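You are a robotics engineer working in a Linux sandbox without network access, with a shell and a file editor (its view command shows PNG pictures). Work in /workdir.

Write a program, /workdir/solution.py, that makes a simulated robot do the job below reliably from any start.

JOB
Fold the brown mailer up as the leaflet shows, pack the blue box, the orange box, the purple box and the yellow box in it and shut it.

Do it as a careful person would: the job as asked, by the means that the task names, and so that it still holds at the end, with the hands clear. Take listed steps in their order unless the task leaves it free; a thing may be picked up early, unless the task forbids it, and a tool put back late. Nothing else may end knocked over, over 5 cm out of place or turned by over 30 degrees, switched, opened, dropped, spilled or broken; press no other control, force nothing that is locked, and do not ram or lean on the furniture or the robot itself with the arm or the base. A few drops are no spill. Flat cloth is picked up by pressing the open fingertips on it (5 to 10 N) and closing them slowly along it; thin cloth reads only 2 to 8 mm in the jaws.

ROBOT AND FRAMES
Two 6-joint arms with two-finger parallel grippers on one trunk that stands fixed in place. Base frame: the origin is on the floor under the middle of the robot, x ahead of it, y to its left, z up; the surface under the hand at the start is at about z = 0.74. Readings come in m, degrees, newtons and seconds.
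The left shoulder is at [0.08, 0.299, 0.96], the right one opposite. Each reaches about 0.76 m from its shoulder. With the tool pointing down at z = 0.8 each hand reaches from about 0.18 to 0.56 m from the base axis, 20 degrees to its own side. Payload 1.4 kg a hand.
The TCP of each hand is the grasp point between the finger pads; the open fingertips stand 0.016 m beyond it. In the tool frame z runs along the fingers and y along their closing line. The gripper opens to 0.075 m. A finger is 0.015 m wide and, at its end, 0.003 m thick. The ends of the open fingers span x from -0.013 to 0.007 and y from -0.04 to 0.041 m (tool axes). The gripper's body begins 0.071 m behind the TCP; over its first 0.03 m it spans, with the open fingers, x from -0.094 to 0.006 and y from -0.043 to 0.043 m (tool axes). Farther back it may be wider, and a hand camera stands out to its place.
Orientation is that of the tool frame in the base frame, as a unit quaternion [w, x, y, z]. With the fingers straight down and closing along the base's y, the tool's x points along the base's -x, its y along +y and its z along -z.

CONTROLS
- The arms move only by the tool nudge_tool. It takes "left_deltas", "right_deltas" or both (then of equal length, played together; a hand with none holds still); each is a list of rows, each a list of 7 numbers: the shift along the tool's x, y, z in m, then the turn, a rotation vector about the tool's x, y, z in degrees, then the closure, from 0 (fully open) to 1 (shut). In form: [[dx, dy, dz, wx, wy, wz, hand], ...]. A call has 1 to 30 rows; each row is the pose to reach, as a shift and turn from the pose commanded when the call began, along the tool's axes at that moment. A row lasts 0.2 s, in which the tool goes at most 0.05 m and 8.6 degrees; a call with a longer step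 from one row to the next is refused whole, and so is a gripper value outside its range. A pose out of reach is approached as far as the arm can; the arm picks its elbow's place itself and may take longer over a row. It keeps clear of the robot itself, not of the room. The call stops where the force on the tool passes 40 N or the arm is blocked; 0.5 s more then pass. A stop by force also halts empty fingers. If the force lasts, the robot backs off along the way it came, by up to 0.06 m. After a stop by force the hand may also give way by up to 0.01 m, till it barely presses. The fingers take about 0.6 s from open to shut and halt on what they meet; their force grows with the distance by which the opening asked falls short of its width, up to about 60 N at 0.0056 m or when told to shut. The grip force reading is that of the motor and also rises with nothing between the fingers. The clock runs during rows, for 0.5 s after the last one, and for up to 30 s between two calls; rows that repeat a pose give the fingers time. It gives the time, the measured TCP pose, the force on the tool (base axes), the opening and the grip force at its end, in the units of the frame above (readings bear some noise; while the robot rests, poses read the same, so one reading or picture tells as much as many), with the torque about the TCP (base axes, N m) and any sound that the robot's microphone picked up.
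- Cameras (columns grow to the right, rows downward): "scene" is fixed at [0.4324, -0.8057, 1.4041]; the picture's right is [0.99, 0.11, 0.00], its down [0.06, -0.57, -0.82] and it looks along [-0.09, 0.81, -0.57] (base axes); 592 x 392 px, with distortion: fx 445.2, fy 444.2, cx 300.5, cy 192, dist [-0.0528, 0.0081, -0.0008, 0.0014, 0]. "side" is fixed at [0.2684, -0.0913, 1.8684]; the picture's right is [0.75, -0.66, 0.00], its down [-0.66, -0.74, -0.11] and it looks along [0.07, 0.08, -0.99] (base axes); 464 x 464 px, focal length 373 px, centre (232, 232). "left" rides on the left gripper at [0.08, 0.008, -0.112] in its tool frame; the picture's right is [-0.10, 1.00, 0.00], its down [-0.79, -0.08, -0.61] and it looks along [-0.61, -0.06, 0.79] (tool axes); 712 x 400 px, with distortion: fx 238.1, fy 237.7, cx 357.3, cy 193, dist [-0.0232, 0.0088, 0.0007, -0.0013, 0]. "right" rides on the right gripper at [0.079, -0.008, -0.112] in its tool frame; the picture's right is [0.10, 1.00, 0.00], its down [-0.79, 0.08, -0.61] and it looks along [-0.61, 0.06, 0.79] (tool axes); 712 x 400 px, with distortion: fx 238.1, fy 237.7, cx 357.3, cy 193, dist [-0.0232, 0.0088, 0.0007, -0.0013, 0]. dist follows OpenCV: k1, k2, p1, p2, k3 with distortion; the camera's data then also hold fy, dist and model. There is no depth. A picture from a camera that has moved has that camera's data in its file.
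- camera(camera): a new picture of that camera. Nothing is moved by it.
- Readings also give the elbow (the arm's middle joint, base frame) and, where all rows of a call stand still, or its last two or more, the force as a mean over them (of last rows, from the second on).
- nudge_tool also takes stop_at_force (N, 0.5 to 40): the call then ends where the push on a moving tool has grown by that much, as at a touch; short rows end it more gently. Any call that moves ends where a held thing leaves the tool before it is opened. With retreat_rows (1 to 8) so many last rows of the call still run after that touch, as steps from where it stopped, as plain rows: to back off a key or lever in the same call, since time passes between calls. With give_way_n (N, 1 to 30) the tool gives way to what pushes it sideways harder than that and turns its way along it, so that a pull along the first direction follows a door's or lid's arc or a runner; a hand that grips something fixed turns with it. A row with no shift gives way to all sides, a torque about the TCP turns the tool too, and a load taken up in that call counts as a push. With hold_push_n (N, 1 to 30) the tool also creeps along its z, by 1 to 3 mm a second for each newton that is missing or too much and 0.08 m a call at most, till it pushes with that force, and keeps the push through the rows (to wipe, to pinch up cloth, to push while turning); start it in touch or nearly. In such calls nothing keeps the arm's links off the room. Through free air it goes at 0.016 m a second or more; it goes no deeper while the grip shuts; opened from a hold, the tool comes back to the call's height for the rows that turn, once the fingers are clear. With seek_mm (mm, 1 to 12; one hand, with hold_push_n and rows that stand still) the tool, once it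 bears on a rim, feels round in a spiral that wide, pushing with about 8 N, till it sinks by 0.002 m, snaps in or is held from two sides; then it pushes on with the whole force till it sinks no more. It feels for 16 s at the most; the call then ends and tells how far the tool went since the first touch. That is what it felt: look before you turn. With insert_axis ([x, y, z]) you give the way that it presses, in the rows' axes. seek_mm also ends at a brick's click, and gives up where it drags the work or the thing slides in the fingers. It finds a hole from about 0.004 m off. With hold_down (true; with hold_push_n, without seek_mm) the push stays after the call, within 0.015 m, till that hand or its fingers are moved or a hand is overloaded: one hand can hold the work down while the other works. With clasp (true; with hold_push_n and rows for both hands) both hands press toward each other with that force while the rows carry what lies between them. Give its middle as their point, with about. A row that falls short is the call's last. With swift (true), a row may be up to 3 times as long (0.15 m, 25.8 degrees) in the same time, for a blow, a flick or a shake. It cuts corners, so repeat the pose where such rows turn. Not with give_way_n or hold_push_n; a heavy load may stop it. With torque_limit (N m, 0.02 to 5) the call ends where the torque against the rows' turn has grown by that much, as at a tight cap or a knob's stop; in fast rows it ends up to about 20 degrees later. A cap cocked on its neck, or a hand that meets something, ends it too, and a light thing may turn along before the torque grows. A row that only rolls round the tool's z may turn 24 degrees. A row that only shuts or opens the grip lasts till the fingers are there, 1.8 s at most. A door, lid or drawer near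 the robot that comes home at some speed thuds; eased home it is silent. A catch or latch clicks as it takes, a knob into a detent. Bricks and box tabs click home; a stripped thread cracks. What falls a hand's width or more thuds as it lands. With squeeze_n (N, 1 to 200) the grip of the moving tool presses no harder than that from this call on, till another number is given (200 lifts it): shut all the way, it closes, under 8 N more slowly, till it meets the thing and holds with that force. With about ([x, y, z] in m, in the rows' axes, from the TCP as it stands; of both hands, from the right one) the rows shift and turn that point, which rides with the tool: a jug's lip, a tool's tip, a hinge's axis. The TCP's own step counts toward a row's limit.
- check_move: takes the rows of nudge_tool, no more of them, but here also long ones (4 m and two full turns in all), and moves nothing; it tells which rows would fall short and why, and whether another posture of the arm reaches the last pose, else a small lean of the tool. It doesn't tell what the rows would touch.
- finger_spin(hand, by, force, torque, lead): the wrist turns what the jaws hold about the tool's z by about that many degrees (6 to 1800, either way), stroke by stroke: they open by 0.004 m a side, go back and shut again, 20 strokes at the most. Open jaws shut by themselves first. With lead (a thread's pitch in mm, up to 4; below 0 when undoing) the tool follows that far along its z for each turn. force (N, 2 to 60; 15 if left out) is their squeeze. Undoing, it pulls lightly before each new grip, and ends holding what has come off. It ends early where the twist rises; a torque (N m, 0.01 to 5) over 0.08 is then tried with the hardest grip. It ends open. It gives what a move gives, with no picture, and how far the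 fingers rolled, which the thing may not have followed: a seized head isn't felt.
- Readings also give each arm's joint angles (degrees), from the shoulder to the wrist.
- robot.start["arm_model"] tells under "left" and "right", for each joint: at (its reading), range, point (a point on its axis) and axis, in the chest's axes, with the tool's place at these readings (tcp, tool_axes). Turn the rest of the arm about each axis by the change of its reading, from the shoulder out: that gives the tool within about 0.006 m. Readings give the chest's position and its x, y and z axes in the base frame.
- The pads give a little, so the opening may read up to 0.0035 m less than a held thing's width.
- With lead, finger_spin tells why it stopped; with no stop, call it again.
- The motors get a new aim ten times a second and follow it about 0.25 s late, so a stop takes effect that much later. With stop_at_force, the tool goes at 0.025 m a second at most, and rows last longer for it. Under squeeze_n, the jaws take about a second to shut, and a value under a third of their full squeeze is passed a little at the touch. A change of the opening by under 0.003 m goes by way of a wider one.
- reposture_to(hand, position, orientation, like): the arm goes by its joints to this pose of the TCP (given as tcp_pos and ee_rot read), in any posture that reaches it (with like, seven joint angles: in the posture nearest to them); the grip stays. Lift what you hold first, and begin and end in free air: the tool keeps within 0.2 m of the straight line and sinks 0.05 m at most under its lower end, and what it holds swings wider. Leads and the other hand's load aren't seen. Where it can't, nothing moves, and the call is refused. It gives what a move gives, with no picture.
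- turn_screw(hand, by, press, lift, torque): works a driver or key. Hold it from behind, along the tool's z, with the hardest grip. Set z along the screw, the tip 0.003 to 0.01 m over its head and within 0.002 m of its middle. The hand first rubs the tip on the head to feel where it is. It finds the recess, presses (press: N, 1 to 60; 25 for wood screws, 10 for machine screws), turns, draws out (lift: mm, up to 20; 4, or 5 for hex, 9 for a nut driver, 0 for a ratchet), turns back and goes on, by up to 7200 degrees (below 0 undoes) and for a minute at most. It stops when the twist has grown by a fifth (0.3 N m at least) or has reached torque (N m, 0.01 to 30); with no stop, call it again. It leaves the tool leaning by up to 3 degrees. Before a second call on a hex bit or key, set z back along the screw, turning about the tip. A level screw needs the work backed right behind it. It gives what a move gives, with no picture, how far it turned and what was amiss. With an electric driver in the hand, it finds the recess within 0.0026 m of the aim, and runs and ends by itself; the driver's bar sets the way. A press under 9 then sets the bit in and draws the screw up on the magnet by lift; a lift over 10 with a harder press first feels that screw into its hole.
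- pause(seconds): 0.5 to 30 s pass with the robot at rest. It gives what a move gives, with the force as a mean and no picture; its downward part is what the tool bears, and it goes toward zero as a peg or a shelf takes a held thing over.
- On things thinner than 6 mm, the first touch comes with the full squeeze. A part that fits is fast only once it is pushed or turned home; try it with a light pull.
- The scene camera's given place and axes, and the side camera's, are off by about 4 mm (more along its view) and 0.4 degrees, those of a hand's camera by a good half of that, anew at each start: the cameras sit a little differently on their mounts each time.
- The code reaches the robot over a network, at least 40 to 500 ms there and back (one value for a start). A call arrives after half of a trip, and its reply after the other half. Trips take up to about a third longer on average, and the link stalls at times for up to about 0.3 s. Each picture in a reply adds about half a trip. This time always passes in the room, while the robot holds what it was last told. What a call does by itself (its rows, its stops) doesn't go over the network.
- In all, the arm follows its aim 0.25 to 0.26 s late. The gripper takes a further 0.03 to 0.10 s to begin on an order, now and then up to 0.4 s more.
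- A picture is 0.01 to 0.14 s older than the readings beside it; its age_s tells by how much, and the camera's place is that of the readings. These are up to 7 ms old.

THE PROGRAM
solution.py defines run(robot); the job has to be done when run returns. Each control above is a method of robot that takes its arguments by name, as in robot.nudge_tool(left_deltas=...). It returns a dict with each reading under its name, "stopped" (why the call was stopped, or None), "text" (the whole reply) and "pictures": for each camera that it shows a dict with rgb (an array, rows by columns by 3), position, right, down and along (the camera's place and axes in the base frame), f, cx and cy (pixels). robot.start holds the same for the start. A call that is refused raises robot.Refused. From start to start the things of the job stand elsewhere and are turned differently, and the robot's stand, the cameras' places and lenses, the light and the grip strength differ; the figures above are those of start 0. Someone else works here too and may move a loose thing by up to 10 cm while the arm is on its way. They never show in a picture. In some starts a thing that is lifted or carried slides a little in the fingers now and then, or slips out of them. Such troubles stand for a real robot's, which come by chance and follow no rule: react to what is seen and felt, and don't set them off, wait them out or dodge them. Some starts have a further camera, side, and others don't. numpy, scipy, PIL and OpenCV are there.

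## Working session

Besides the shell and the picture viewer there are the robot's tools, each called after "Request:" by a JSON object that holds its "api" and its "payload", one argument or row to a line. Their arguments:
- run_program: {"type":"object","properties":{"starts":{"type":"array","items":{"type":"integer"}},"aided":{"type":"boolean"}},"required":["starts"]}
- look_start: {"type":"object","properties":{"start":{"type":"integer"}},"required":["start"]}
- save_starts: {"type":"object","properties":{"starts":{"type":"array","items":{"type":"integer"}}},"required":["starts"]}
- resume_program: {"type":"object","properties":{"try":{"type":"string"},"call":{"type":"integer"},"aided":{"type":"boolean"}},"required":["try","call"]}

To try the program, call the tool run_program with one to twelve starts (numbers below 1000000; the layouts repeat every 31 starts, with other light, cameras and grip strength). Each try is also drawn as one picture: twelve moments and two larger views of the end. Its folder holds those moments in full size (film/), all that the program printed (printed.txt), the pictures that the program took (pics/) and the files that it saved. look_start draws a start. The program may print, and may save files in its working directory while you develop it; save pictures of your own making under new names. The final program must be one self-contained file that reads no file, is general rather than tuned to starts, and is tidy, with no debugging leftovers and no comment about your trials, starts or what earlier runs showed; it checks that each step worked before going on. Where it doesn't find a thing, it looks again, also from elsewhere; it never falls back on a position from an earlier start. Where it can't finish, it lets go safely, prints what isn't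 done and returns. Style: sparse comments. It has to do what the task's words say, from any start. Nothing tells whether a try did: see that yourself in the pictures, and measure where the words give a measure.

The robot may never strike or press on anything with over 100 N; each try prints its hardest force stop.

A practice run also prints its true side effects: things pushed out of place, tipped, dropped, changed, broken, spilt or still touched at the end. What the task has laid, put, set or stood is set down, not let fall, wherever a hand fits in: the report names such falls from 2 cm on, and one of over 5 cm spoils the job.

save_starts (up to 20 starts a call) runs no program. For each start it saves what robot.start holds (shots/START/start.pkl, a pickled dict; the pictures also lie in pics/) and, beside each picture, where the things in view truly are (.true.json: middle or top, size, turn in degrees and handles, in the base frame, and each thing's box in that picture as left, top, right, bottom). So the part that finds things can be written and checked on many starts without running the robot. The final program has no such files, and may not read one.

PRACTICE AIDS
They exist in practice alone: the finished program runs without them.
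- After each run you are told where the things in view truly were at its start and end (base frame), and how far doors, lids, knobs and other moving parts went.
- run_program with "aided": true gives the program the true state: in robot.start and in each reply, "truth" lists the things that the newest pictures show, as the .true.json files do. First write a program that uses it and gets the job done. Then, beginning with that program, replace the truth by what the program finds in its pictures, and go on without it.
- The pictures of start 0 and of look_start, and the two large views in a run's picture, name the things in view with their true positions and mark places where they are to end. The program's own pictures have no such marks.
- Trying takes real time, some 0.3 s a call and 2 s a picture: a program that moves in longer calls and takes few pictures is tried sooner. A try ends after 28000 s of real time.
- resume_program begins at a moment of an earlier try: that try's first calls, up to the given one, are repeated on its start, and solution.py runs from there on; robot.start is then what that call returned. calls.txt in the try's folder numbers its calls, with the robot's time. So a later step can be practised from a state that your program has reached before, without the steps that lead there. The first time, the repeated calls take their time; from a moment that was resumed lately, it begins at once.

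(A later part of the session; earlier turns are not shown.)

```bash
cd /workdir && sed -n 1540,1842p solution.py
```

```text
# ---------------------------------------------------------------- the job

CALIBRATION = [(0.37, 0.13, 0.12, -80, 0, 10), (0.41, 0.11, 0.08, 0, 25), (0.42, 0.11, 0.08, 45, 18, -18),
               (0.39, 0.09, 0.06, -80, 10, 42), (0.41, 0.13, 0.07, -45, 30)]


class Job(Packer):
    def __init__(self, robot):
        super().__init__(robot)
        self.leaflet = self.station = None

    def find_blank(self, views):
        self.belief.reset(self.belief.part["pose"], locate_blank(views), [0.012, 0.012, 0.06])
        return self.belief.absorb(views)

    def follow_blank(self, views):
        """Fits the flat blank where it was; finds it anew if it has been moved."""
        x, P = self.belief.x.copy(), self.belief.P.copy()
        if self.belief.absorb(views) < 0.45:
            self.belief.x, self.belief.P = x, P
            self.find_blank(views + self.views(*[name for name in self.fixed if name not in [v.name for v in views]]))

    def balance_colours(self, views):
        """Takes each camera's colour cast from how it shows the card."""
        shape = Shape(locate_blank(views), self.belief["angles"])
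        for name in {view.name for view in views}:
            own = [view for view in views if view.name == name]
            rgb = np.concatenate([cv2.blur(view.rgb, (5, 5))[view.silhouette(shape) > 0] for view in own])
            if len(rgb):
                card = np.median(rgb[warmth(rgb) > np.percentile(warmth(rgb), 85) - 0.04], 0)
                self.balance[name] = np.clip(CARD_COLOUR * card.mean() / card, 0.7, 1.4)
            for view in own:
                view.rgb *= self.balance[name]

    def survey(self):
        """Finds everything; the blank's outline, seen from many postures, also calibrates arms and cameras."""
        pairs, gaps = [], []
        self.anchor()
        for stand in SURVEY:
            self.both(lambda s: [above(s, *stand)])
            pairs.append(self.views(-1, 1, *([] if pairs else self.fixed)))
            gaps.append([arm.gap for arm in self.arm.values()])
        for i in (0, 1):
            self.belief.see_fingers([views[i] for views in pairs], [gap[i] for gap in gaps])
        wide, close = sum(pairs, []), []
        self.balance_colours(wide)
        self.find_blank(pairs[0])
        for views in pairs[1:]:
            self.follow_blank(views)
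        for stand in CALIBRATION:
            self.both(lambda s: [above(s, *stand, gap=0)])
            close += self.views(-1, 1)
            self.follow_blank(close[-2:])
        for view in wide + close:
            self.belief.seat(view)
        self.leaflet = find_leaflet([view for view in wide + close if view.name in HANDS])
        for name in self.spot(BOXES, wide):
            self.search(name)

    def make_room(self):
        for name in sorted(BOXES, key=lambda name: -abs(self.boxes[name][1])):
            for _ in range(5):
                if abs(self.boxes[name][1]) > 0.42 and 0.3 < self.boxes[name][0] < 0.51:
                    break
                self.both(lambda s: [self.aside(s)])
                self.attempt(lambda: self.park(self.pick(name), name))
            else:
                raise Failed(f"the {name} box could not be set aside")

    def look_at_blank(self):
        for stand in [(0.37, 0.2, 0.15, -75, 5)] + SURVEY:
            self.both(lambda s: [above(s, *stand)])
            self.anchor()
            x, P = self.belief.x.copy(), self.belief.P.copy()
            if self.find_blank(self.views(-1, 1, *self.fixed)) > 0.45:
                return
            self.belief.x, self.belief.P = x, P
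        raise Failed("the blank is not to be seen lying flat")

    def square_blank(self):
        """Slides the blank in front of the robot, lid away, short of the leaflet."""
        far = min(self.leaflet[abs(self.leaflet[:, 1]) < 0.09, 0], default=1)
        goal = vec(np.clip(far - 0.275, 0.32, 0.392) + MIDDLE[1], 0, 0)
        nearest = min(0.3, 0.04 + self.belief.shape().place(EDGE_OWNER, EDGE_POINT)[:, 0].min())
        pairs, pair, left_before = list(NOOK_PAIRS), None, np.inf
        for _ in range(14):
            self.look_at_blank()
            shift, twist = (goal - self.belief.shape().place(0, MIDDLE)) * [1, 1, 0], -self.skew()
            if abs(shift[0]) < 0.007 and abs(shift[1]) < 0.015 and abs(twist) < 3:
                return
            left = np.linalg.norm(shift) / MM + 2.5 * abs(twist)
            if left > max(0.6 * left_before, left_before - 35):
                pairs.sort(key=lambda other: other == pair)
            left_before = left
            if abs(twist) > 45:
                shift[0] += min(0, far - 0.25 - goal[0])
                twist -= 20 * np.sign(twist)
            tries = (self.cage(pairs, a * shift, b * twist, nearest) for b in np.linspace(1, 0, 11) for a in (1, 0.5))
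            pair, ways = next(filter(None, tries), (None, None))
            if not ways:
                break
            with suppress(Failed):
                self.drag(ways)
            self.attempt(self.leave_nooks)
        raise Failed("the blank would not slide into place")

    def fit(self, views, *creases):
        """Fits the mailer to pictures; these creases are measured anew. Gives the share of its outline that agrees.

        With its back wall half up, the blank may rest on its floor or, tilted, on its lid."""
        belief, fits = self.belief, []
        silhouette = Silhouette(views, belief)
        belief.loosen(8, 3)
        x, P, back = belief.x, belief.P, belief.angle("back")
        for moved in (False, True):
            for tilt in (0, back) if 5 < back < 60 else (0,):
                belief.x, belief.P = x.copy(), P.copy()
                belief.expect("base", tilt, 3 if tilt else 0.01)
                if moved:
                    silhouette.relocate()
                for i, name in enumerate(creases):
                    silhouette.gauge(name, creases[i + 1:])
                fits.append((belief.absorb(views), belief.x, belief.P))
            agreement, belief.x, belief.P = max(fits, key=lambda fit: fit[0])
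            if agreement > 0.7:
                break
        return agreement

    def observe(self, *creases, stand=None):
        """Looks at the mailer from nearby, and from high above if it isn't found there."""
        for _ in range(3):
            with suppress(Failed):
                views = []
                for place in (self.lookout, stand or self.hover):
                    self.both(lambda s: [self.hover(s), place(s)])
                    views += self.views(-1, 1)
                    self.anchor()
                self.both(lambda s: [self.hover(s)])
                if self.fit(views, *creases) > 0.4:
                    return
            self.let_go()
            self.both(lambda s: [above(s, *SURVEY[0])])
            self.fit(self.views(-1, 1, *self.fixed), *creases)
        raise Failed("the mailer is not to be seen as it should be")

    def expect(self, spread, angles):
        for name, angle in angles.items():
            self.belief.expect(name, angle, spread)

    def attempt(self, move, *arguments):
        try:
            move(*arguments)
        except Failed:
            self.let_go()

    def insist(self, creases, fold, *arguments, stand=None):
        """Repeats a fold till the pictures show it. Each crease has its usual and its least angle."""
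        for _ in range(4):
            self.keep_station()
            self.attempt(fold, *arguments)
            self.expect(5, {name: usual for name, (usual, _) in creases.items()})
            self.observe(*[name for name, (_, least) in creases.items() if least], stand=stand)
            if all(self.belief.angle(name) > least for name, (_, least) in creases.items() if least):
                return
        raise Failed("a crease does not stay folded")

    def keep_station(self):
        """Carries the mailer to where the next fold needs it. A station is a distance ahead and its tolerance."""
        for _ in range(3 if self.station else 0):
            x, y, _ = self.belief["pose"]
            if abs(x - self.station[0]) > self.station[1] or abs(y) > 0.025 or abs(self.skew()) > 4.5:
                self.attempt(self.carry, self.station[0])
                self.observe()

    def make_handles(self):
        for s in (1, -1):
            self.expect(3, {("inner", s): 3})
            self.insist({("top", s): (49, 35)}, self.raise_inner, s)

    def raise_walls(self):
        self.station = self.belief["pose"][0], 0.02
        self.expect(4, {("top", 1): 56, ("top", -1): 56, ("inner", 1): 6, ("inner", -1): 6})
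        self.insist({"front": (33, 12), "back": (14, 7)}, self.break_walls)
        self.insist({"back": (31, 24)}, self.lift_lid)
        self.station = 0.395, 0.015
        self.insist({"back": (82, 72), ("back ear", 1): (-44, -90), ("back ear", -1): (-44, -90), "lid": (0, None),
                     ("top", 1): (50, None)}, self.fold_back)
        self.expect(4, {("top", 1): 55})
        self.station = 0.418, 0.008
        self.insist({"front": (96, 88), ("front ear", 1): (-44, -90), ("front ear", -1): (-44, -90)}, self.fold_front)

    def tuck_ears(self, s):
        self.brace(-s)
        for name in ("back ear", "front ear"):
            if self.belief.angle((name, s)) < 70:
                self.fold_ear(s, name)
        self.unpin(-s)

    def fold_ears(self):
        self.station = 0.402, 0.008
        for s in (1, -1):
            self.insist({("front ear", s): (86, 70), ("back ear", s): (86, 70), "front": (84, None),
                         "back": (85, None)}, self.tuck_ears, s)
        self.insist({"front": (92, 80), "back": (92, 80)}, self.square_walls)

    def close_side(self, s):
        self.pin_base(-s, 60)
        if self.belief.angle(("outer", s)) < 30:
            self.raise_outer(s)
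        self.roll_side(s)
        self.unpin(-s)

    def lock_side(self, s):
        self.heard = ""
        for _ in range(3):
            self.insist({("outer", s): (90, 80), ("top", s): (82, None), ("inner", s): (98, None),
                         "front": (91, None), "back": (90, None)}, self.close_side, s)
            self.attempt(self.press_side, s)
            if self.clicked():
                return self.expect(1, {(name, s): 90 for name in ("outer", "top", "inner", "front ear", "back ear")})
        raise Failed(f"the tabs of the {SIDE_NAME[s]} wall do not click home")

    def roll_sides(self):
        self.station = 0.402, 0.016
        for s in (-1, 1):
            self.lock_side(s)

    def fold_lid(self):
        for s in (-1, 1):
            self.insist({("wing", s): (89, 81), "lid": (0, None)}, self.fold_wing, s, stand=self.facing)
        self.insist({"back": (84, None), "lid": (-20, -90), "flap": (68, 50)}, self.fold_flap, -1, stand=self.high_view)

    def stow(self, name):
        s = self.pick(name)
        held = self.taken[s]
        lean = -np.degrees(np.arcsin(held.R[2, 0]))
        if not suits_packing(s, held.R) or self.arm[s].gap > BOXES[name][0][1] + 8:
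            return self.park(s, name)
        middle = (box_centre(name, self.boxes[name]) - held.p) @ held.R
        self.go(s, held.shifted(0.045 * Z), self.at(s, 230, -15, self.local(held.p)[2] + 45, 0, lean), step=18)
        self.check_grip(s, name)
        self.fit(self.views(-s, *self.fixed))
        self.go(-s, self.aside(-s))
        self.lower_in(s, name, middle * [1, 0, 1], lean)

    def packed(self, name):
        s = np.sign(SLOTS[name][0])
        self.go(s, self.facing(s))
        view, = self.views(s)
        self.go(s, self.hover(s))
        return pixels_inside(view, name, self.belief.shape()) > 200

    def pack(self):
        for name in SLOTS:
            for _ in range(5):
                self.keep_station()
                self.attempt(self.stow, name)
                self.both(lambda s: [self.hover(s)], squeeze_n=200)
                if self.packed(name):
                    del self.boxes[name]
                    break
            else:
                raise Failed(f"the {name} box would not go in")
        self.observe(stand=self.facing)

    def close_lid(self):
        if self.lid_rise() < 12:
            self.go(-1, self.on_lid(-1, 30, 0, 55))
            return self.seat_lid(-1)
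        self.pin_wall(1)
        if self.lid_rise() > 70:
            self.lower_lid(-1)
            self.expect(3, {"back": 90, "lid": 30})
        self.tuck_flap(-1)
        self.press_lid(-1)
        self.seat_lid(-1)
        self.unpin(1)

    def shut(self):
        self.keep_station()
        self.station = None
        self.insist({"back": (90, None), "lid": (90, 85), "flap": (89, -90)}, self.close_lid, stand=self.low_view)

    def withdraw(self):
        with suppress(Failed):
            self.both(lambda s: [above(s, 0.36, 0.28, 0.2)], squeeze_n=200)


def run(robot):
    job = Job(robot)
    steps = [("finding the things", job.survey), ("clearing the space for folding", job.make_room),
             ("laying the blank square", job.square_blank), ("lifting the blank's ends", job.make_handles),
             ("raising the front and back walls", job.raise_walls), ("folding the ears in", job.fold_ears),
             ("rolling and locking the side walls", job.roll_sides), ("folding the lid's wings and flap", job.fold_lid),
             ("packing the boxes", job.pack), ("shutting the lid", job.shut)]
    try:
        while steps:
            steps[0][1]()
            steps.pop(0)
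    except (Failed, robot.Refused) as trouble:
        print(f"Stopped: {trouble}. Not done: {'; '.join(name for name, _ in steps)}.")
        job.let_go()
    job.withdraw()
```

Request:
{"api": "run_program", "payload": {
  "starts": [106,107,108,109,110,111,112,113,114,115,116,117]
}}

```text
start 106: the program ran to its end; ended at 1411 s after 605 calls; force stops 0; side effects: none; picture: runs/109_start106/film.png
truly, at the start (base frame, m): brown mailer middle [0.329, 0.114, 0.741], turned -119.0 degrees; blue box middle [0.368, 0.425, 0.757], turned 41.0 degrees; brown mailer inside top [0.332, 0.112, 0.743], turned -119.0 degrees; orange box middle [0.528, 0.255, 0.754], turned 32.0 degrees; purple box middle [0.559, -0.287, 0.754], turned 93.0 degrees; yellow box middle [0.32, -0.187, 0.751], turned 55.0 degrees; brown mailer right back ear middle [0.342, -0.035, 0.741], turned to 0.0 degrees (shut 90.0, open 0.0); brown mailer right wall top middle [0.252, -0.029, 0.741], turned to 0.0 degrees (shut 90.0, open 0.0); brown mailer right inner wall middle [0.237, -0.055, 0.741], turned to 0.0 degrees (shut 90.0, open 0.0); brown mailer right outer wall middle [0.266, -0.001, 0.741], turned to -0.0 degrees (shut 90.0, open 0.0); brown mailer right lid wing middle [0.423, -0.065, 0.741], turned to 0.0 degrees (shut 90.0, open 0.0); brown mailer front wall middle [0.255, 0.154, 0.741], turned to 0.0 degrees (shut 90.0, open 0.0); brown mailer back wall middle [0.403, 0.073, 0.741], turned to -0.0 degrees (shut 90.0, open 0.0); brown mailer right front ear middle [0.197, 0.044, 0.741], turned to -0.0 degrees (shut 90.0, open 0.0); brown mailer left front ear middle [0.316, 0.263, 0.741], turned to -0.0 degrees (shut 90.0, open 0.0); brown mailer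 lid middle [0.475, 0.034, 0.741], turned to -0.0 degrees (shut 90.0, open 0.0)
truly, at the end (base frame, m): brown mailer middle [0.403, -0.002, 0.741], turned -89.0 degrees; blue box middle [0.383, 0.035, 0.76], turned -89.0 degrees; brown mailer inside top [0.407, -0.002, 0.743], turned -89.0 degrees; orange box middle [0.432, 0.036, 0.757], turned -84.0 degrees; purple box middle [0.431, -0.042, 0.757], turned 92.0 degrees; yellow box middle [0.383, -0.056, 0.754], turned 91.0 degrees; brown mailer left wall top middle [0.401, 0.098, 0.796], turned to 93.2 degrees (shut 90.0, open 0.0); brown mailer right wall top middle [0.405, -0.102, 0.796], turned to 92.2 degrees (shut 90.0, open 0.0); brown mailer left outer wall middle [0.401, 0.101, 0.769], turned to 89.5 degrees (shut 90.0, open 0.0); brown mailer right outer wall middle [0.405, -0.106, 0.769], turned to 89.5 degrees (shut 90.0, open 0.0); brown mailer left lid wing middle [0.401, 0.09, 0.774], turned to 89.1 degrees (shut 90.0, open 0.0); brown mailer left inner wall middle [0.401, 0.094, 0.769], turned to 86.1 degrees (shut 90.0, open 0.0); brown mailer right lid wing middle [0.405, -0.094, 0.774], turned to 89.3 degrees (shut 90.0, open 0.0); brown mailer right inner wall middle [0.405, -0.098, 0.769], turned to 87.0 degrees (shut 90.0, open 0.0); brown mailer lid middle [0.403, -0.002, 0.794], turned to 91.0 degrees (shut 90.0, open 0.0); brown mailer front wall middle [0.346, -0.003, 0.769], turned to 89.0 degrees (shut 90.0, open 0.0)
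truly, parts that move: brown mailer right back ear turns from 90 (shut) to 0 (open) degrees: 0 at the start, -78.8 to 147 on the way, 89.5 at the end; brown mailer right wall top turns from 90 (shut) to 0 (open) degrees: 0 at the start, 0 to 99.3 on the way, 92.2 at the end; brown mailer right inner wall turns from 90 (shut) to 0 (open) degrees: 0 at the start, -1.7 to 109.7 on the way, 87 at the end; brown mailer right outer wall turns from 90 (shut) to 0 (open) degrees: -0 at the start, -0.1 to 90.5 on the way, 89.5 at the end; brown mailer right lid wing turns from 90 (shut) to 0 (open) degrees: 0 at the start, 0 to 164.2 on the way, 89.3 at the end; brown mailer front wall turns from 90 (shut) to 0 (open) degrees: 0 at the start, 0 to 161.3 on the way, 89 at the end; brown mailer back wall turns from 90 (shut) to 0 (open) degrees: -0 at the start, -0 to 162.6 on the way, 91.4 at the end; brown mailer right front ear turns from 90 (shut) to 0 (open) degrees: -0 at the start, -78.9 to 147 on the way, 89.5 at the end

start 107: the program ran to its end; ended at 1446 s after 628 calls; force stops 0; side effects: none; picture: runs/109_start107/film.png
truly, at the start (base frame, m): brown mailer middle [0.457, 0.137, 0.741], turned -77.0 degrees; blue box middle [0.677, 0.428, 0.757], turned -152.0 degrees; brown mailer inside top [0.461, 0.137, 0.743], turned -77.0 degrees; orange box middle [0.489, 0.507, 0.754], turned 141.0 degrees; purple box middle [0.376, -0.105, 0.754], turned 103.0 degrees; yellow box middle [0.615, -0.133, 0.751], turned 7.0 degrees; brown mailer left inner wall middle [0.415, 0.324, 0.741], turned to 0.0 degrees (shut 90.0, open 0.0); brown mailer left wall top middle [0.421, 0.294, 0.741], turned to 0.0 degrees (shut 90.0, open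 0.0); brown mailer left front ear middle [0.349, 0.24, 0.741], turned to -0.0 degrees (shut 90.0, open 0.0); brown mailer left outer wall middle [0.428, 0.264, 0.741], turned to -0.0 degrees (shut 90.0, open 0.0); brown mailer left back ear middle [0.51, 0.276, 0.741], turned to 0.0 degrees (shut 90.0, open 0.0); brown mailer front wall middle [0.375, 0.118, 0.741], turned to 0.0 degrees (shut 90.0, open 0.0); brown mailer left lid wing middle [0.596, 0.282, 0.741], turned to 0.0 degrees (shut 90.0, open 0.0); brown mailer back wall middle [0.539, 0.155, 0.741], turned to -0.0 degrees (shut 90.0, open 0.0); brown mailer lid middle [0.619, 0.173, 0.741], turned to -0.0 degrees (shut 90.0, open 0.0); brown mailer right front ear middle [0.403, -0.003, 0.741], turned to -0.0 degrees (shut 90.0, open 0.0)
truly, at the end (base frame, m): brown mailer middle [0.404, 0.001, 0.741], turned -90.0 degrees; blue box middle [0.385, 0.036, 0.76], turned 90.0 degrees; brown mailer inside top [0.408, 0.001, 0.743], turned -90.0 degrees; orange box middle [0.429, 0.041, 0.757], turned 90.0 degrees; purple box middle [0.43, -0.04, 0.757], turned 89.0 degrees; brown mailer left wall top middle [0.403, 0.101, 0.796], turned to 93.1 degrees (shut 90.0, open 0.0); brown mailer right wall top middle [0.404, -0.099, 0.796], turned to 93.3 degrees (shut 90.0, open 0.0); brown mailer left outer wall middle [0.403, 0.105, 0.769], turned to 89.5 degrees (shut 90.0, open 0.0); brown mailer right outer wall middle [0.404, -0.102, 0.769], turned to 89.5 degrees (shut 90.0, open 0.0); brown mailer left lid wing middle [0.403, 0.094, 0.774], turned to 88.9 degrees (shut 90.0, open 0.0); brown mailer left inner wall middle [0.403, 0.098, 0.769], turned to 86.2 degrees (shut 90.0, open 0.0); brown mailer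 right lid wing middle [0.404, -0.091, 0.774], turned to 90.0 degrees (shut 90.0, open 0.0); brown mailer right inner wall middle [0.404, -0.095, 0.769], turned to 85.9 degrees (shut 90.0, open 0.0); brown mailer lid middle [0.404, 0.001, 0.794], turned to 91.0 degrees (shut 90.0, open 0.0); brown mailer front wall middle [0.347, 0.001, 0.769], turned to 89.0 degrees (shut 90.0, open 0.0); brown mailer tuck flap middle [0.35, 0.001, 0.768], turned to 88.6 degrees (shut 90.0, open 0.0)
truly, parts that move: brown mailer left inner wall turns from 90 (shut) to 0 (open) degrees: 0 at the start, -3.5 to 108.3 on the way, 86.2 at the end; brown mailer left wall top turns from 90 (shut) to 0 (open) degrees: 0 at the start, 0 to 100.4 on the way, 93.1 at the end; brown mailer left front ear turns from 90 (shut) to 0 (open) degrees: -0 at the start, -78.9 to 150.1 on the way, 89.5 at the end; brown mailer left outer wall turns from 90 (shut) to 0 (open) degrees: -0 at the start, -0.1 to 90.5 on the way, 89.5 at the end; brown mailer left back ear turns from 90 (shut) to 0 (open) degrees: 0 at the start, -78.8 to 145.9 on the way, 89.5 at the end; brown mailer front wall turns from 90 (shut) to 0 (open) degrees: 0 at the start, 0 to 161.5 on the way, 89 at the end; brown mailer left lid wing turns from 90 (shut) to 0 (open) degrees: 0 at the start, 0 to 162.9 on the way, 88.9 at the end; brown mailer back wall turns from 90 (shut) to 0 (open) degrees: -0 at the start, -0 to 162.5 on the way, 91.4 at the end

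start 108: the program ran to its end; ended at 1548 s after 664 calls; force stops 0; side effects: none; picture: runs/109_start108/film.png
truly, at the start (base frame, m): brown mailer middle [0.341, 0.168, 0.741], turned -101.0 degrees; blue box middle [0.291, 0.474, 0.757], turned 106.0 degrees; brown mailer inside top [0.345, 0.167, 0.743], turned -101.0 degrees; orange box middle [0.557, 0.378, 0.754], turned -15.0 degrees; purple box middle [0.609, -0.075, 0.754], turned -32.0 degrees; yellow box middle [0.285, -0.192, 0.751], turned -76.0 degrees; brown mailer left wall top middle [0.372, 0.327, 0.741], turned to 0.0 degrees (shut 90.0, open 0.0); brown mailer left outer wall middle [0.366, 0.297, 0.741], turned to -0.0 degrees (shut 90.0, open 0.0); brown mailer right inner wall middle [0.305, -0.021, 0.741], turned to 0.0 degrees (shut 90.0, open 0.0); brown mailer left inner wall middle [0.378, 0.357, 0.741], turned to 0.0 degrees (shut 90.0, open 0.0); brown mailer right wall top middle [0.31, 0.009, 0.741], turned to 0.0 degrees (shut 90.0, open 0.0); brown mailer left back ear middle [0.446, 0.275, 0.741], turned to 0.0 degrees (shut 90.0, open 0.0); brown mailer right outer wall middle [0.316, 0.039, 0.741], turned to -0.0 degrees (shut 90.0, open 0.0); brown mailer left front ear middle [0.284, 0.306, 0.741], turned to -0.0 degrees (shut 90.0, open 0.0); brown mailer right front ear middle [0.236, 0.061, 0.741], turned to -0.0 degrees (shut 90.0, open 0.0); brown mailer right back ear middle [0.399, 0.03, 0.741], turned to 0.0 degrees (shut 90.0, open 0.0)
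truly, at the end (base frame, m): brown mailer middle [0.406, -0.001, 0.741], turned -90.0 degrees; blue box middle [0.387, 0.029, 0.76], turned 90.0 degrees; brown mailer inside top [0.41, -0.001, 0.743], turned -90.0 degrees; orange box middle [0.431, 0.036, 0.757], turned -89.0 degrees; purple box middle [0.434, -0.04, 0.757], turned -92.0 degrees; brown mailer right wall top middle [0.406, -0.101, 0.796], turned to 92.3 degrees (shut 90.0, open 0.0); brown mailer left wall top middle [0.407, 0.1, 0.796], turned to 91.7 degrees (shut 90.0, open 0.0); brown mailer right outer wall middle [0.406, -0.104, 0.769], turned to 89.5 degrees (shut 90.0, open 0.0); brown mailer left outer wall middle [0.407, 0.103, 0.769], turned to 89.5 degrees (shut 90.0, open 0.0); brown mailer right lid wing middle [0.406, -0.093, 0.774], turned to 89.1 degrees (shut 90.0, open 0.0); brown mailer right inner wall middle [0.406, -0.097, 0.769], turned to 87.0 degrees (shut 90.0, open 0.0); brown mailer left lid wing middle [0.407, 0.092, 0.774], turned to 89.8 degrees (shut 90.0, open 0.0); brown mailer left inner wall middle [0.407, 0.096, 0.769], turned to 87.6 degrees (shut 90.0, open 0.0); brown mailer lid middle [0.407, -0.001, 0.794], turned to 91.0 degrees (shut 90.0, open 0.0); brown mailer front wall middle [0.35, 0.0, 0.769], turned to 89.0 degrees (shut 90.0, open 0.0); brown mailer tuck flap middle [0.353, 0.0, 0.768], turned to 88.6 degrees (shut 90.0, open 0.0)
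truly, parts that move: brown mailer left wall top turns from 90 (shut) to 0 (open) degrees: 0 at the start, -0.4 to 98.7 on the way, 91.7 at the end; brown mailer left outer wall turns from 90 (shut) to 0 (open) degrees: -0 at the start, -0.2 to 90.4 on the way, 89.5 at the end; brown mailer right inner wall turns from 90 (shut) to 0 (open) degrees: 0 at the start, -2.9 to 110.4 on the way, 87 at the end; brown mailer left inner wall turns from 90 (shut) to 0 (open) degrees: 0 at the start, -1.6 to 111.3 on the way, 87.6 at the end; brown mailer right wall top turns from 90 (shut) to 0 (open) degrees: 0 at the start, 0 to 100.6 on the way, 92.3 at the end; brown mailer left back ear turns from 90 (shut) to 0 (open) degrees: 0 at the start, -78.8 to 146.4 on the way, 89.5 at the end; brown mailer right outer wall turns from 90 (shut) to 0 (open) degrees: -0 at the start, -0.8 to 90.4 on the way, 89.5 at the end; brown mailer left front ear turns from 90 (shut) to 0 (open) degrees: -0 at the start, -78.9 to 155.4 on the way, 89.5 at the end

start 109: the program ran to its end; ended at 1437 s after 644 calls; force stops 1, the hardest at 40 N; side effects: none; picture: runs/109_start109/film.png
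truly, at the start (base frame, m): brown mailer middle [0.4, -0.049, 0.741], turned -89.0 degrees; blue box middle [0.457, 0.328, 0.757], turned 102.0 degrees; brown mailer inside top [0.404, -0.049, 0.743], turned -89.0 degrees; orange box middle [0.673, 0.11, 0.754], turned -122.0 degrees; purple box middle [0.667, -0.241, 0.754], turned -167.0 degrees; yellow box middle [0.552, -0.227, 0.751], turned 33.0 degrees; brown mailer left front ear middle [0.315, 0.074, 0.741], turned to -0.0 degrees (shut 90.0, open 0.0); brown mailer right front ear middle [0.32, -0.175, 0.741], turned to -0.0 degrees (shut 90.0, open 0.0); brown mailer right outer wall middle [0.402, -0.18, 0.741], turned to 0.0 degrees (shut 90.0, open 0.0); brown mailer right wall top middle [0.403, -0.211, 0.741], turned to 0.0 degrees (shut 90.0, open 0.0); brown mailer left outer wall middle [0.398, 0.082, 0.741], turned to -0.0 degrees (shut 90.0, open 0.0); brown mailer left wall top middle [0.397, 0.113, 0.741], turned to 0.0 degrees (shut 90.0, open 0.0); brown mailer right inner wall middle [0.403, -0.241, 0.741], turned to 0.0 degrees (shut 90.0, open 0.0); brown mailer left inner wall middle [0.397, 0.143, 0.741], turned to 0.0 degrees (shut 90.0, open 0.0); brown mailer front wall middle [0.316, -0.05, 0.741], turned to -0.0 degrees (shut 90.0, open 0.0); brown mailer right back ear middle [0.485, -0.172, 0.741], turned to 0.0 degrees (shut 90.0, open 0.0)
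truly, at the end (base frame, m): brown mailer middle [0.401, 0.0, 0.741], turned -91.0 degrees; blue box middle [0.382, 0.032, 0.76], turned 89.0 degrees; brown mailer inside top [0.405, 0.0, 0.743], turned -91.0 degrees; orange box middle [0.428, 0.038, 0.757], turned -90.0 degrees; purple box middle [0.425, -0.039, 0.757], turned -92.0 degrees; yellow box middle [0.379, -0.051, 0.754], turned 89.0 degrees; brown mailer right wall top middle [0.399, -0.1, 0.796], turned to 92.4 degrees (shut 90.0, open 0.0); brown mailer left wall top middle [0.404, 0.1, 0.796], turned to 91.8 degrees (shut 90.0, open 0.0); brown mailer right outer wall middle [0.399, -0.104, 0.769], turned to 89.5 degrees (shut 90.0, open 0.0); brown mailer right lid wing middle [0.399, -0.092, 0.774], turned to 89.2 degrees (shut 90.0, open 0.0); brown mailer right inner wall middle [0.399, -0.096, 0.769], turned to 86.9 degrees (shut 90.0, open 0.0); brown mailer left outer wall middle [0.404, 0.103, 0.769], turned to 89.5 degrees (shut 90.0, open 0.0); brown mailer left lid wing middle [0.403, 0.092, 0.774], turned to 88.9 degrees (shut 90.0, open 0.0); brown mailer left inner wall middle [0.404, 0.096, 0.769], turned to 87.4 degrees (shut 90.0, open 0.0); brown mailer lid middle [0.402, 0.0, 0.794], turned to 91.0 degrees (shut 90.0, open 0.0); brown mailer front wall middle [0.344, 0.001, 0.769], turned to 89.0 degrees (shut 90.0, open 0.0)
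truly, parts that move: brown mailer left front ear turns from 90 (shut) to 0 (open) degrees: -0 at the start, -78.9 to 151.3 on the way, 89.5 at the end; brown mailer right front ear turns from 90 (shut) to 0 (open) degrees: -0 at the start, -78.9 to 152.6 on the way, 89.5 at the end; brown mailer right outer wall turns from 90 (shut) to 0 (open) degrees: 0 at the start, -0.1 to 90.5 on the way, 89.5 at the end; brown mailer right wall top turns from 90 (shut) to 0 (open) degrees: 0 at the start, -0.2 to 100.4 on the way, 92.4 at the end; brown mailer left outer wall turns from 90 (shut) to 0 (open) degrees: -0 at the start, -0.1 to 90.5 on the way, 89.5 at the end; brown mailer left wall top turns from 90 (shut) to 0 (open) degrees: 0 at the start, 0 to 100.2 on the way, 91.8 at the end; brown mailer right inner wall turns from 90 (shut) to 0 (open) degrees: 0 at the start, -3 to 107.4 on the way, 86.9 at the end; brown mailer left inner wall turns from 90 (shut) to 0 (open) degrees: 0 at the start, -3.4 to 107.2 on the way, 87.4 at the end

start 110: the program ran to its end; ended at 1406 s after 611 calls; force stops 0; side effects: none; picture: runs/109_start110/film.png
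truly, at the start (base frame, m): brown mailer middle [0.395, 0.001, 0.741], turned -128.0 degrees; blue box middle [0.407, 0.263, 0.757], turned -30.0 degrees; brown mailer inside top [0.399, -0.001, 0.743], turned -128.0 degrees; orange box middle [0.542, 0.309, 0.754], turned -77.0 degrees; purple box middle [0.457, -0.299, 0.754], turned -157.0 degrees; yellow box middle [0.305, -0.433, 0.751], turned -137.0 degrees; brown mailer right wall top middle [0.296, -0.127, 0.741], turned to 0.0 degrees (shut 90.0, open 0.0); brown mailer right inner wall middle [0.278, -0.151, 0.741], turned to 0.0 degrees (shut 90.0, open 0.0); brown mailer right outer wall middle [0.315, -0.103, 0.741], turned to -0.0 degrees (shut 90.0, open 0.0); brown mailer right back ear middle [0.384, -0.148, 0.741], turned to 0.0 degrees (shut 90.0, open 0.0); brown mailer right front ear middle [0.254, -0.047, 0.741], turned to -0.0 degrees (shut 90.0, open 0.0); brown mailer right lid wing middle [0.459, -0.19, 0.741], turned to 0.0 degrees (shut 90.0, open 0.0); brown mailer back wall middle [0.462, -0.05, 0.741], turned to -0.0 degrees (shut 90.0, open 0.0); brown mailer front wall middle [0.329, 0.052, 0.741], turned to 0.0 degrees (shut 90.0, open 0.0); brown mailer lid middle [0.527, -0.101, 0.741], turned to -0.0 degrees (shut 90.0, open 0.0); brown mailer tuck flap middle [0.589, -0.149, 0.741], turned to -0.0 degrees (shut 90.0, open 0.0)
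truly, at the end (base frame, m): brown mailer middle [0.406, 0.001, 0.741], turned -90.0 degrees; blue box middle [0.388, 0.032, 0.76], turned -90.0 degrees; brown mailer inside top [0.41, 0.001, 0.743], turned -90.0 degrees; orange box middle [0.432, 0.039, 0.757], turned -88.0 degrees; purple box middle [0.434, -0.036, 0.757], turned -91.0 degrees; brown mailer left wall top middle [0.406, 0.102, 0.796], turned to 92.5 degrees (shut 90.0, open 0.0); brown mailer right wall top middle [0.406, -0.099, 0.796], turned to 93.8 degrees (shut 90.0, open 0.0); brown mailer right outer wall middle [0.406, -0.102, 0.769], turned to 89.5 degrees (shut 90.0, open 0.0); brown mailer left outer wall middle [0.406, 0.105, 0.769], turned to 89.5 degrees (shut 90.0, open 0.0); brown mailer left lid wing middle [0.406, 0.094, 0.774], turned to 88.9 degrees (shut 90.0, open 0.0); brown mailer right lid wing middle [0.406, -0.091, 0.774], turned to 89.3 degrees (shut 90.0, open 0.0); brown mailer left inner wall middle [0.406, 0.098, 0.769], turned to 86.7 degrees (shut 90.0, open 0.0); brown mailer right inner wall middle [0.406, -0.095, 0.769], turned to 85.4 degrees (shut 90.0, open 0.0); brown mailer lid middle [0.406, 0.001, 0.794], turned to 91.0 degrees (shut 90.0, open 0.0); brown mailer front wall middle [0.349, 0.001, 0.769], turned to 89.0 degrees (shut 90.0, open 0.0); brown mailer tuck flap middle [0.352, 0.001, 0.768], turned to 88.6 degrees (shut 90.0, open 0.0)
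truly, parts that move: brown mailer right wall top turns from 90 (shut) to 0 (open) degrees: 0 at the start, 0 to 102 on the way, 93.8 at the end; brown mailer right inner wall turns from 90 (shut) to 0 (open) degrees: 0 at the start, -2.7 to 100.3 on the way, 85.4 at the end; brown mailer right outer wall turns from 90 (shut) to 0 (open) degrees: -0 at the start, -0.1 to 90.4 on the way, 89.5 at the end; brown mailer right back ear turns from 90 (shut) to 0 (open) degrees: 0 at the start, -78.8 to 147.6 on the way, 89.5 at the end; brown mailer right front ear turns from 90 (shut) to 0 (open) degrees: -0 at the start, -78.9 to 151.6 on the way, 89.5 at the end; brown mailer right lid wing turns from 90 (shut) to 0 (open) degrees: 0 at the start, 0 to 164.5 on the way, 89.3 at the end; brown mailer back wall turns from 90 (shut) to 0 (open) degrees: -0 at the start, -0 to 162.6 on the way, 91.4 at the end; brown mailer front wall turns from 90 (shut) to 0 (open) degrees: 0 at the start, 0 to 161.4 on the way, 89 at the end

start 111: the program ran to its end; ended at 281 s after 269 calls; force stops 0; side effects: none; picture: runs/109_start111/film.png
truly, at the start (base frame, m): brown mailer middle [0.335, -0.109, 0.741], turned -73.0 degrees; blue box middle [0.214, 0.312, 0.757], turned 15.0 degrees; brown mailer inside top [0.339, -0.108, 0.743], turned -73.0 degrees; orange box middle [0.344, 0.295, 0.754], turned -106.0 degrees; purple box middle [0.267, -0.334, 0.754], turned 67.0 degrees; yellow box middle [0.34, -0.386, 0.751], turned 147.0 degrees; brown mailer left inner wall middle [0.279, 0.075, 0.741], turned to 0.0 degrees (shut 90.0, open 0.0); brown mailer right outer wall middle [0.373, -0.235, 0.741], turned to -0.0 degrees (shut 90.0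, open 0.0); brown mailer left wall top middle [0.288, 0.046, 0.741], turned to 0.0 degrees (shut 90.0, open 0.0); brown mailer right front ear middle [0.292, -0.253, 0.741], turned to -0.0 degrees (shut 90.0, open 0.0); brown mailer left back ear middle [0.378, 0.034, 0.741], turned to 0.0 degrees (shut 90.0, open 0.0); brown mailer right wall top middle [0.382, -0.264, 0.741], turned to 0.0 degrees (shut 90.0, open 0.0); brown mailer left outer wall middle [0.297, 0.016, 0.741], turned to -0.0 degrees (shut 90.0, open 0.0); brown mailer right inner wall middle [0.39, -0.293, 0.741], turned to 0.0 degrees (shut 90.0, open 0.0); brown mailer front wall middle [0.255, -0.134, 0.741], turned to 0.0 degrees (shut 90.0, open 0.0); brown mailer right back ear middle [0.45, -0.205, 0.741], turned to 0.0 degrees (shut 90.0, open 0.0)
truly, at the end (base frame, m): brown mailer middle [0.335, -0.109, 0.741], turned -73.0 degrees; blue box middle [0.214, 0.312, 0.757], turned 15.0 degrees; brown mailer inside top [0.339, -0.108, 0.743], turned -73.0 degrees; orange box middle [0.344, 0.295, 0.754], turned -106.0 degrees; purple box middle [0.212, -0.312, 0.754], turned 67.0 degrees; yellow box middle [0.38, -0.449, 0.751], turned -180.0 degrees; brown mailer right wall top middle [0.382, -0.264, 0.741], turned to 0.0 degrees (shut 90.0, open 0.0); brown mailer right inner wall middle [0.39, -0.293, 0.741], turned to 0.0 degrees (shut 90.0, open 0.0); brown mailer right outer wall middle [0.373, -0.235, 0.741], turned to -0.0 degrees (shut 90.0, open 0.0); brown mailer right front ear middle [0.292, -0.253, 0.741], turned to -0.0 degrees (shut 90.0, open 0.0); brown mailer right back ear middle [0.45, -0.205, 0.741], turned to 0.0 degrees (shut 90.0, open 0.0); brown mailer front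 wall middle [0.255, -0.134, 0.741], turned to 0.0 degrees (shut 90.0, open 0.0); brown mailer right lid wing middle [0.528, -0.168, 0.741], turned to 0.0 degrees (shut 90.0, open 0.0); brown mailer back wall middle [0.415, -0.085, 0.741], turned to -0.0 degrees (shut 90.0, open 0.0); brown mailer left inner wall middle [0.279, 0.075, 0.741], turned to 0.0 degrees (shut 90.0, open 0.0); brown mailer lid middle [0.494, -0.061, 0.741], turned to -0.0 degrees (shut 90.0, open 0.0)
truly, parts that move: brown mailer left inner wall turns from 90 (shut) to 0 (open) degrees: 0 at the start, 0 to 0 on the way, 0 at the end; brown mailer right outer wall turns from 90 (shut) to 0 (open) degrees: -0 at the start, -0 to -0 on the way, -0 at the end; brown mailer left wall top turns from 90 (shut) to 0 (open) degrees: 0 at the start, 0 to 0 on the way, 0 at the end; brown mailer right front ear turns from 90 (shut) to 0 (open) degrees: -0 at the start, -0 to -0 on the way, -0 at the end; brown mailer left back ear turns from 90 (shut) to 0 (open) degrees: 0 at the start, 0 to 0 on the way, 0 at the end; brown mailer right wall top turns from 90 (shut) to 0 (open) degrees: 0 at the start, 0 to 0 on the way, 0 at the end; brown mailer left outer wall turns from 90 (shut) to 0 (open) degrees: -0 at the start, -0 to -0 on the way, -0 at the end; brown mailer right inner wall turns from 90 (shut) to 0 (open) degrees: 0 at the start, 0 to 0 on the way, 0 at the end
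Stopped: the purple box could not be set aside. Not done: clearing the space for folding; laying the blank square; lifting the blank's ends; raising the front and back walls; folding the ears in; rolling and locking the side walls; folding the lid's wings and flap; packing the boxes; shutting the lid.

start 112: the program ran to its end; ended at 1348 s after 645 calls; force stops 0; side effects: none; picture: runs/109_start112/film.png
truly, at the start (base frame, m): brown mailer middle [0.404, -0.068, 0.741], turned -86.0 degrees; blue box middle [0.464, 0.223, 0.757], turned 20.0 degrees; brown mailer inside top [0.408, -0.068, 0.743], turned -86.0 degrees; orange box middle [0.689, 0.128, 0.754], turned 89.0 degrees; purple box middle [0.429, -0.351, 0.754], turned 35.0 degrees; yellow box middle [0.626, -0.313, 0.751], turned -39.0 degrees; brown mailer right front ear middle [0.33, -0.198, 0.741], turned to -0.0 degrees (shut 90.0, open 0.0); brown mailer right outer wall middle [0.412, -0.199, 0.741], turned to -0.0 degrees (shut 90.0, open 0.0); brown mailer right wall top middle [0.414, -0.229, 0.741], turned to 0.0 degrees (shut 90.0, open 0.0); brown mailer right inner wall middle [0.416, -0.26, 0.741], turned to 0.0 degrees (shut 90.0, open 0.0); brown mailer front wall middle [0.321, -0.073, 0.741], turned to 0.0 degrees (shut 90.0, open 0.0); brown mailer right back ear middle [0.495, -0.187, 0.741], turned to 0.0 degrees (shut 90.0, open 0.0); brown mailer back wall middle [0.488, -0.063, 0.741], turned to -0.0 degrees (shut 90.0, open 0.0); brown mailer right lid wing middle [0.579, -0.169, 0.741], turned to 0.0 degrees (shut 90.0, open 0.0); brown mailer left front ear middle [0.314, 0.051, 0.741], turned to -0.0 degrees (shut 90.0, open 0.0);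 brown mailer left outer wall middle [0.396, 0.063, 0.741], turned to -0.0 degrees (shut 90.0, open 0.0)
truly, at the end (base frame, m): brown mailer middle [0.405, 0.003, 0.741], turned -90.0 degrees; blue box middle [0.383, 0.035, 0.76], turned -89.0 degrees; brown mailer inside top [0.409, 0.003, 0.743], turned -90.0 degrees; orange box middle [0.428, 0.041, 0.757], turned 92.0 degrees; purple box middle [0.431, -0.035, 0.757], turned 90.0 degrees; brown mailer right wall top middle [0.405, -0.097, 0.796], turned to 92.4 degrees (shut 90.0, open 0.0); brown mailer left wall top middle [0.404, 0.103, 0.796], turned to 91.9 degrees (shut 90.0, open 0.0); brown mailer right outer wall middle [0.405, -0.101, 0.769], turned to 89.5 degrees (shut 90.0, open 0.0); brown mailer left outer wall middle [0.404, 0.106, 0.769], turned to 89.5 degrees (shut 90.0, open 0.0); brown mailer right lid wing middle [0.405, -0.089, 0.774], turned to 90.3 degrees (shut 90.0, open 0.0); brown mailer left lid wing middle [0.404, 0.095, 0.774], turned to 88.9 degrees (shut 90.0, open 0.0); brown mailer right inner wall middle [0.405, -0.094, 0.769], turned to 86.9 degrees (shut 90.0, open 0.0); brown mailer left inner wall middle [0.404, 0.099, 0.769], turned to 87.4 degrees (shut 90.0, open 0.0); brown mailer lid middle [0.405, 0.003, 0.794], turned to 91.0 degrees (shut 90.0, open 0.0); brown mailer front wall middle [0.348, 0.002, 0.769], turned to 89.0 degrees (shut 90.0, open 0.0); brown mailer tuck flap middle [0.351, 0.002, 0.768], turned to 88.6 degrees (shut 90.0, open 0.0)
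truly, parts that move: brown mailer right front ear turns from 90 (shut) to 0 (open) degrees: -0 at the start, -78.9 to 146.9 on the way, 89.5 at the end; brown mailer right outer wall turns from 90 (shut) to 0 (open) degrees: -0 at the start, -1.6 to 90.4 on the way, 89.5 at the end; brown mailer right wall top turns from 90 (shut) to 0 (open) degrees: 0 at the start, 0 to 100.3 on the way, 92.4 at the end; brown mailer right inner wall turns from 90 (shut) to 0 (open) degrees: 0 at the start, -5.6 to 107.5 on the way, 86.9 at the end; brown mailer front wall turns from 90 (shut) to 0 (open) degrees: 0 at the start, -0.1 to 161.4 on the way, 89 at the end; brown mailer right back ear turns from 90 (shut) to 0 (open) degrees: 0 at the start, -78.8 to 150.5 on the way, 89.5 at the end; brown mailer back wall turns from 90 (shut) to 0 (open) degrees: -0 at the start, -0 to 162.6 on the way, 84.8 at the end; brown mailer right lid wing turns from 90 (shut) to 0 (open) degrees: 0 at the start, -0.1 to 164.5 on the way, 90.3 at the end

start 113: the program ran to its end; ended at 1269 s after 624 calls; force stops 0; side effects: none; picture: runs/109_start113/film.png
truly, at the start (base frame, m): brown mailer middle [0.435, -0.082, 0.741], turned -96.0 degrees; blue box middle [0.356, 0.226, 0.757], turned -74.0 degrees; brown mailer inside top [0.439, -0.082, 0.743], turned -96.0 degrees; orange box middle [0.506, 0.41, 0.754], turned -15.0 degrees; purple box middle [0.708, -0.268, 0.754], turned 119.0 degrees; yellow box middle [0.629, -0.376, 0.751], turned 93.0 degrees; brown mailer right front ear middle [0.339, -0.197, 0.741], turned to -0.0 degrees (shut 90.0, open 0.0); brown mailer right outer wall middle [0.421, -0.212, 0.741], turned to -0.0 degrees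 (shut 90.0, open 0.0); brown mailer right wall top middle [0.417, -0.243, 0.741], turned to 0.0 degrees (shut 90.0, open 0.0); brown mailer right inner wall middle [0.414, -0.273, 0.741], turned to 0.0 degrees (shut 90.0, open 0.0); brown mailer front wall middle [0.352, -0.073, 0.741], turned to 0.0 degrees (shut 90.0, open 0.0); brown mailer left front ear middle [0.366, 0.051, 0.741], turned to -0.0 degrees (shut 90.0, open 0.0); brown mailer right back ear middle [0.504, -0.215, 0.741], turned to 0.0 degrees (shut 90.0, open 0.0); brown mailer left inner wall middle [0.456, 0.109, 0.741], turned to 0.0 degrees (shut 90.0, open 0.0); brown mailer left wall top middle [0.453, 0.079, 0.741], turned to 0.0 degrees (shut 90.0, open 0.0); brown mailer left outer wall middle [0.449, 0.048, 0.741], turned to -0.0 degrees (shut 90.0, open 0.0)
truly, at the end (base frame, m): brown mailer middle [0.411, -0.005, 0.741], turned -90.0 degrees; blue box middle [0.392, 0.03, 0.76], turned -91.0 degrees; brown mailer inside top [0.415, -0.005, 0.743], turned -90.0 degrees; orange box middle [0.435, 0.035, 0.757], turned -90.0 degrees; purple box middle [0.436, -0.042, 0.757], turned 88.0 degrees; brown mailer right wall top middle [0.41, -0.106, 0.796], turned to 93.0 degrees (shut 90.0, open 0.0); brown mailer left wall top middle [0.411, 0.095, 0.796], turned to 92.3 degrees (shut 90.0, open 0.0); brown mailer right outer wall middle [0.41, -0.109, 0.769], turned to 89.5 degrees (shut 90.0, open 0.0); brown mailer left outer wall middle [0.411, 0.098, 0.769], turned to 89.5 degrees (shut 90.0, open 0.0); brown mailer right lid wing middle [0.41, -0.098, 0.774], turned to 88.9 degrees (shut 90.0, open 0.0); brown mailer left lid wing middle [0.411, 0.087, 0.774], turned to 88.9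 degrees (shut 90.0, open 0.0); brown mailer right inner wall middle [0.41, -0.102, 0.769], turned to 86.2 degrees (shut 90.0, open 0.0); brown mailer left inner wall middle [0.411, 0.091, 0.769], turned to 87.0 degrees (shut 90.0, open 0.0); brown mailer lid middle [0.411, -0.005, 0.794], turned to 91.0 degrees (shut 90.0, open 0.0); brown mailer front wall middle [0.354, -0.005, 0.769], turned to 89.0 degrees (shut 90.0, open 0.0); brown mailer tuck flap middle [0.357, -0.005, 0.768], turned to 88.6 degrees (shut 90.0, open 0.0)
truly, parts that move: brown mailer right front ear turns from 90 (shut) to 0 (open) degrees: -0 at the start, -78.9 to 150.9 on the way, 89.5 at the end; brown mailer right outer wall turns from 90 (shut) to 0 (open) degrees: -0 at the start, -0.5 to 90.4 on the way, 89.5 at the end; brown mailer right wall top turns from 90 (shut) to 0 (open) degrees: 0 at the start, 0 to 101.6 on the way, 93 at the end; brown mailer right inner wall turns from 90 (shut) to 0 (open) degrees: 0 at the start, -5.8 to 110 on the way, 86.2 at the end; brown mailer front wall turns from 90 (shut) to 0 (open) degrees: 0 at the start, 0 to 161.3 on the way, 89 at the end; brown mailer left front ear turns from 90 (shut) to 0 (open) degrees: -0 at the start, -78.9 to 152.7 on the way, 89.5 at the end; brown mailer right back ear turns from 90 (shut) to 0 (open) degrees: 0 at the start, -78.6 to 148.5 on the way, 89.5 at the end; brown mailer left inner wall turns from 90 (shut) to 0 (open) degrees: 0 at the start, -2.9 to 110.7 on the way, 87 at the end

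start 114: the program ran to its end; ended at 1524 s after 648 calls; force stops 0; side effects: none; picture: runs/109_start114/film.png
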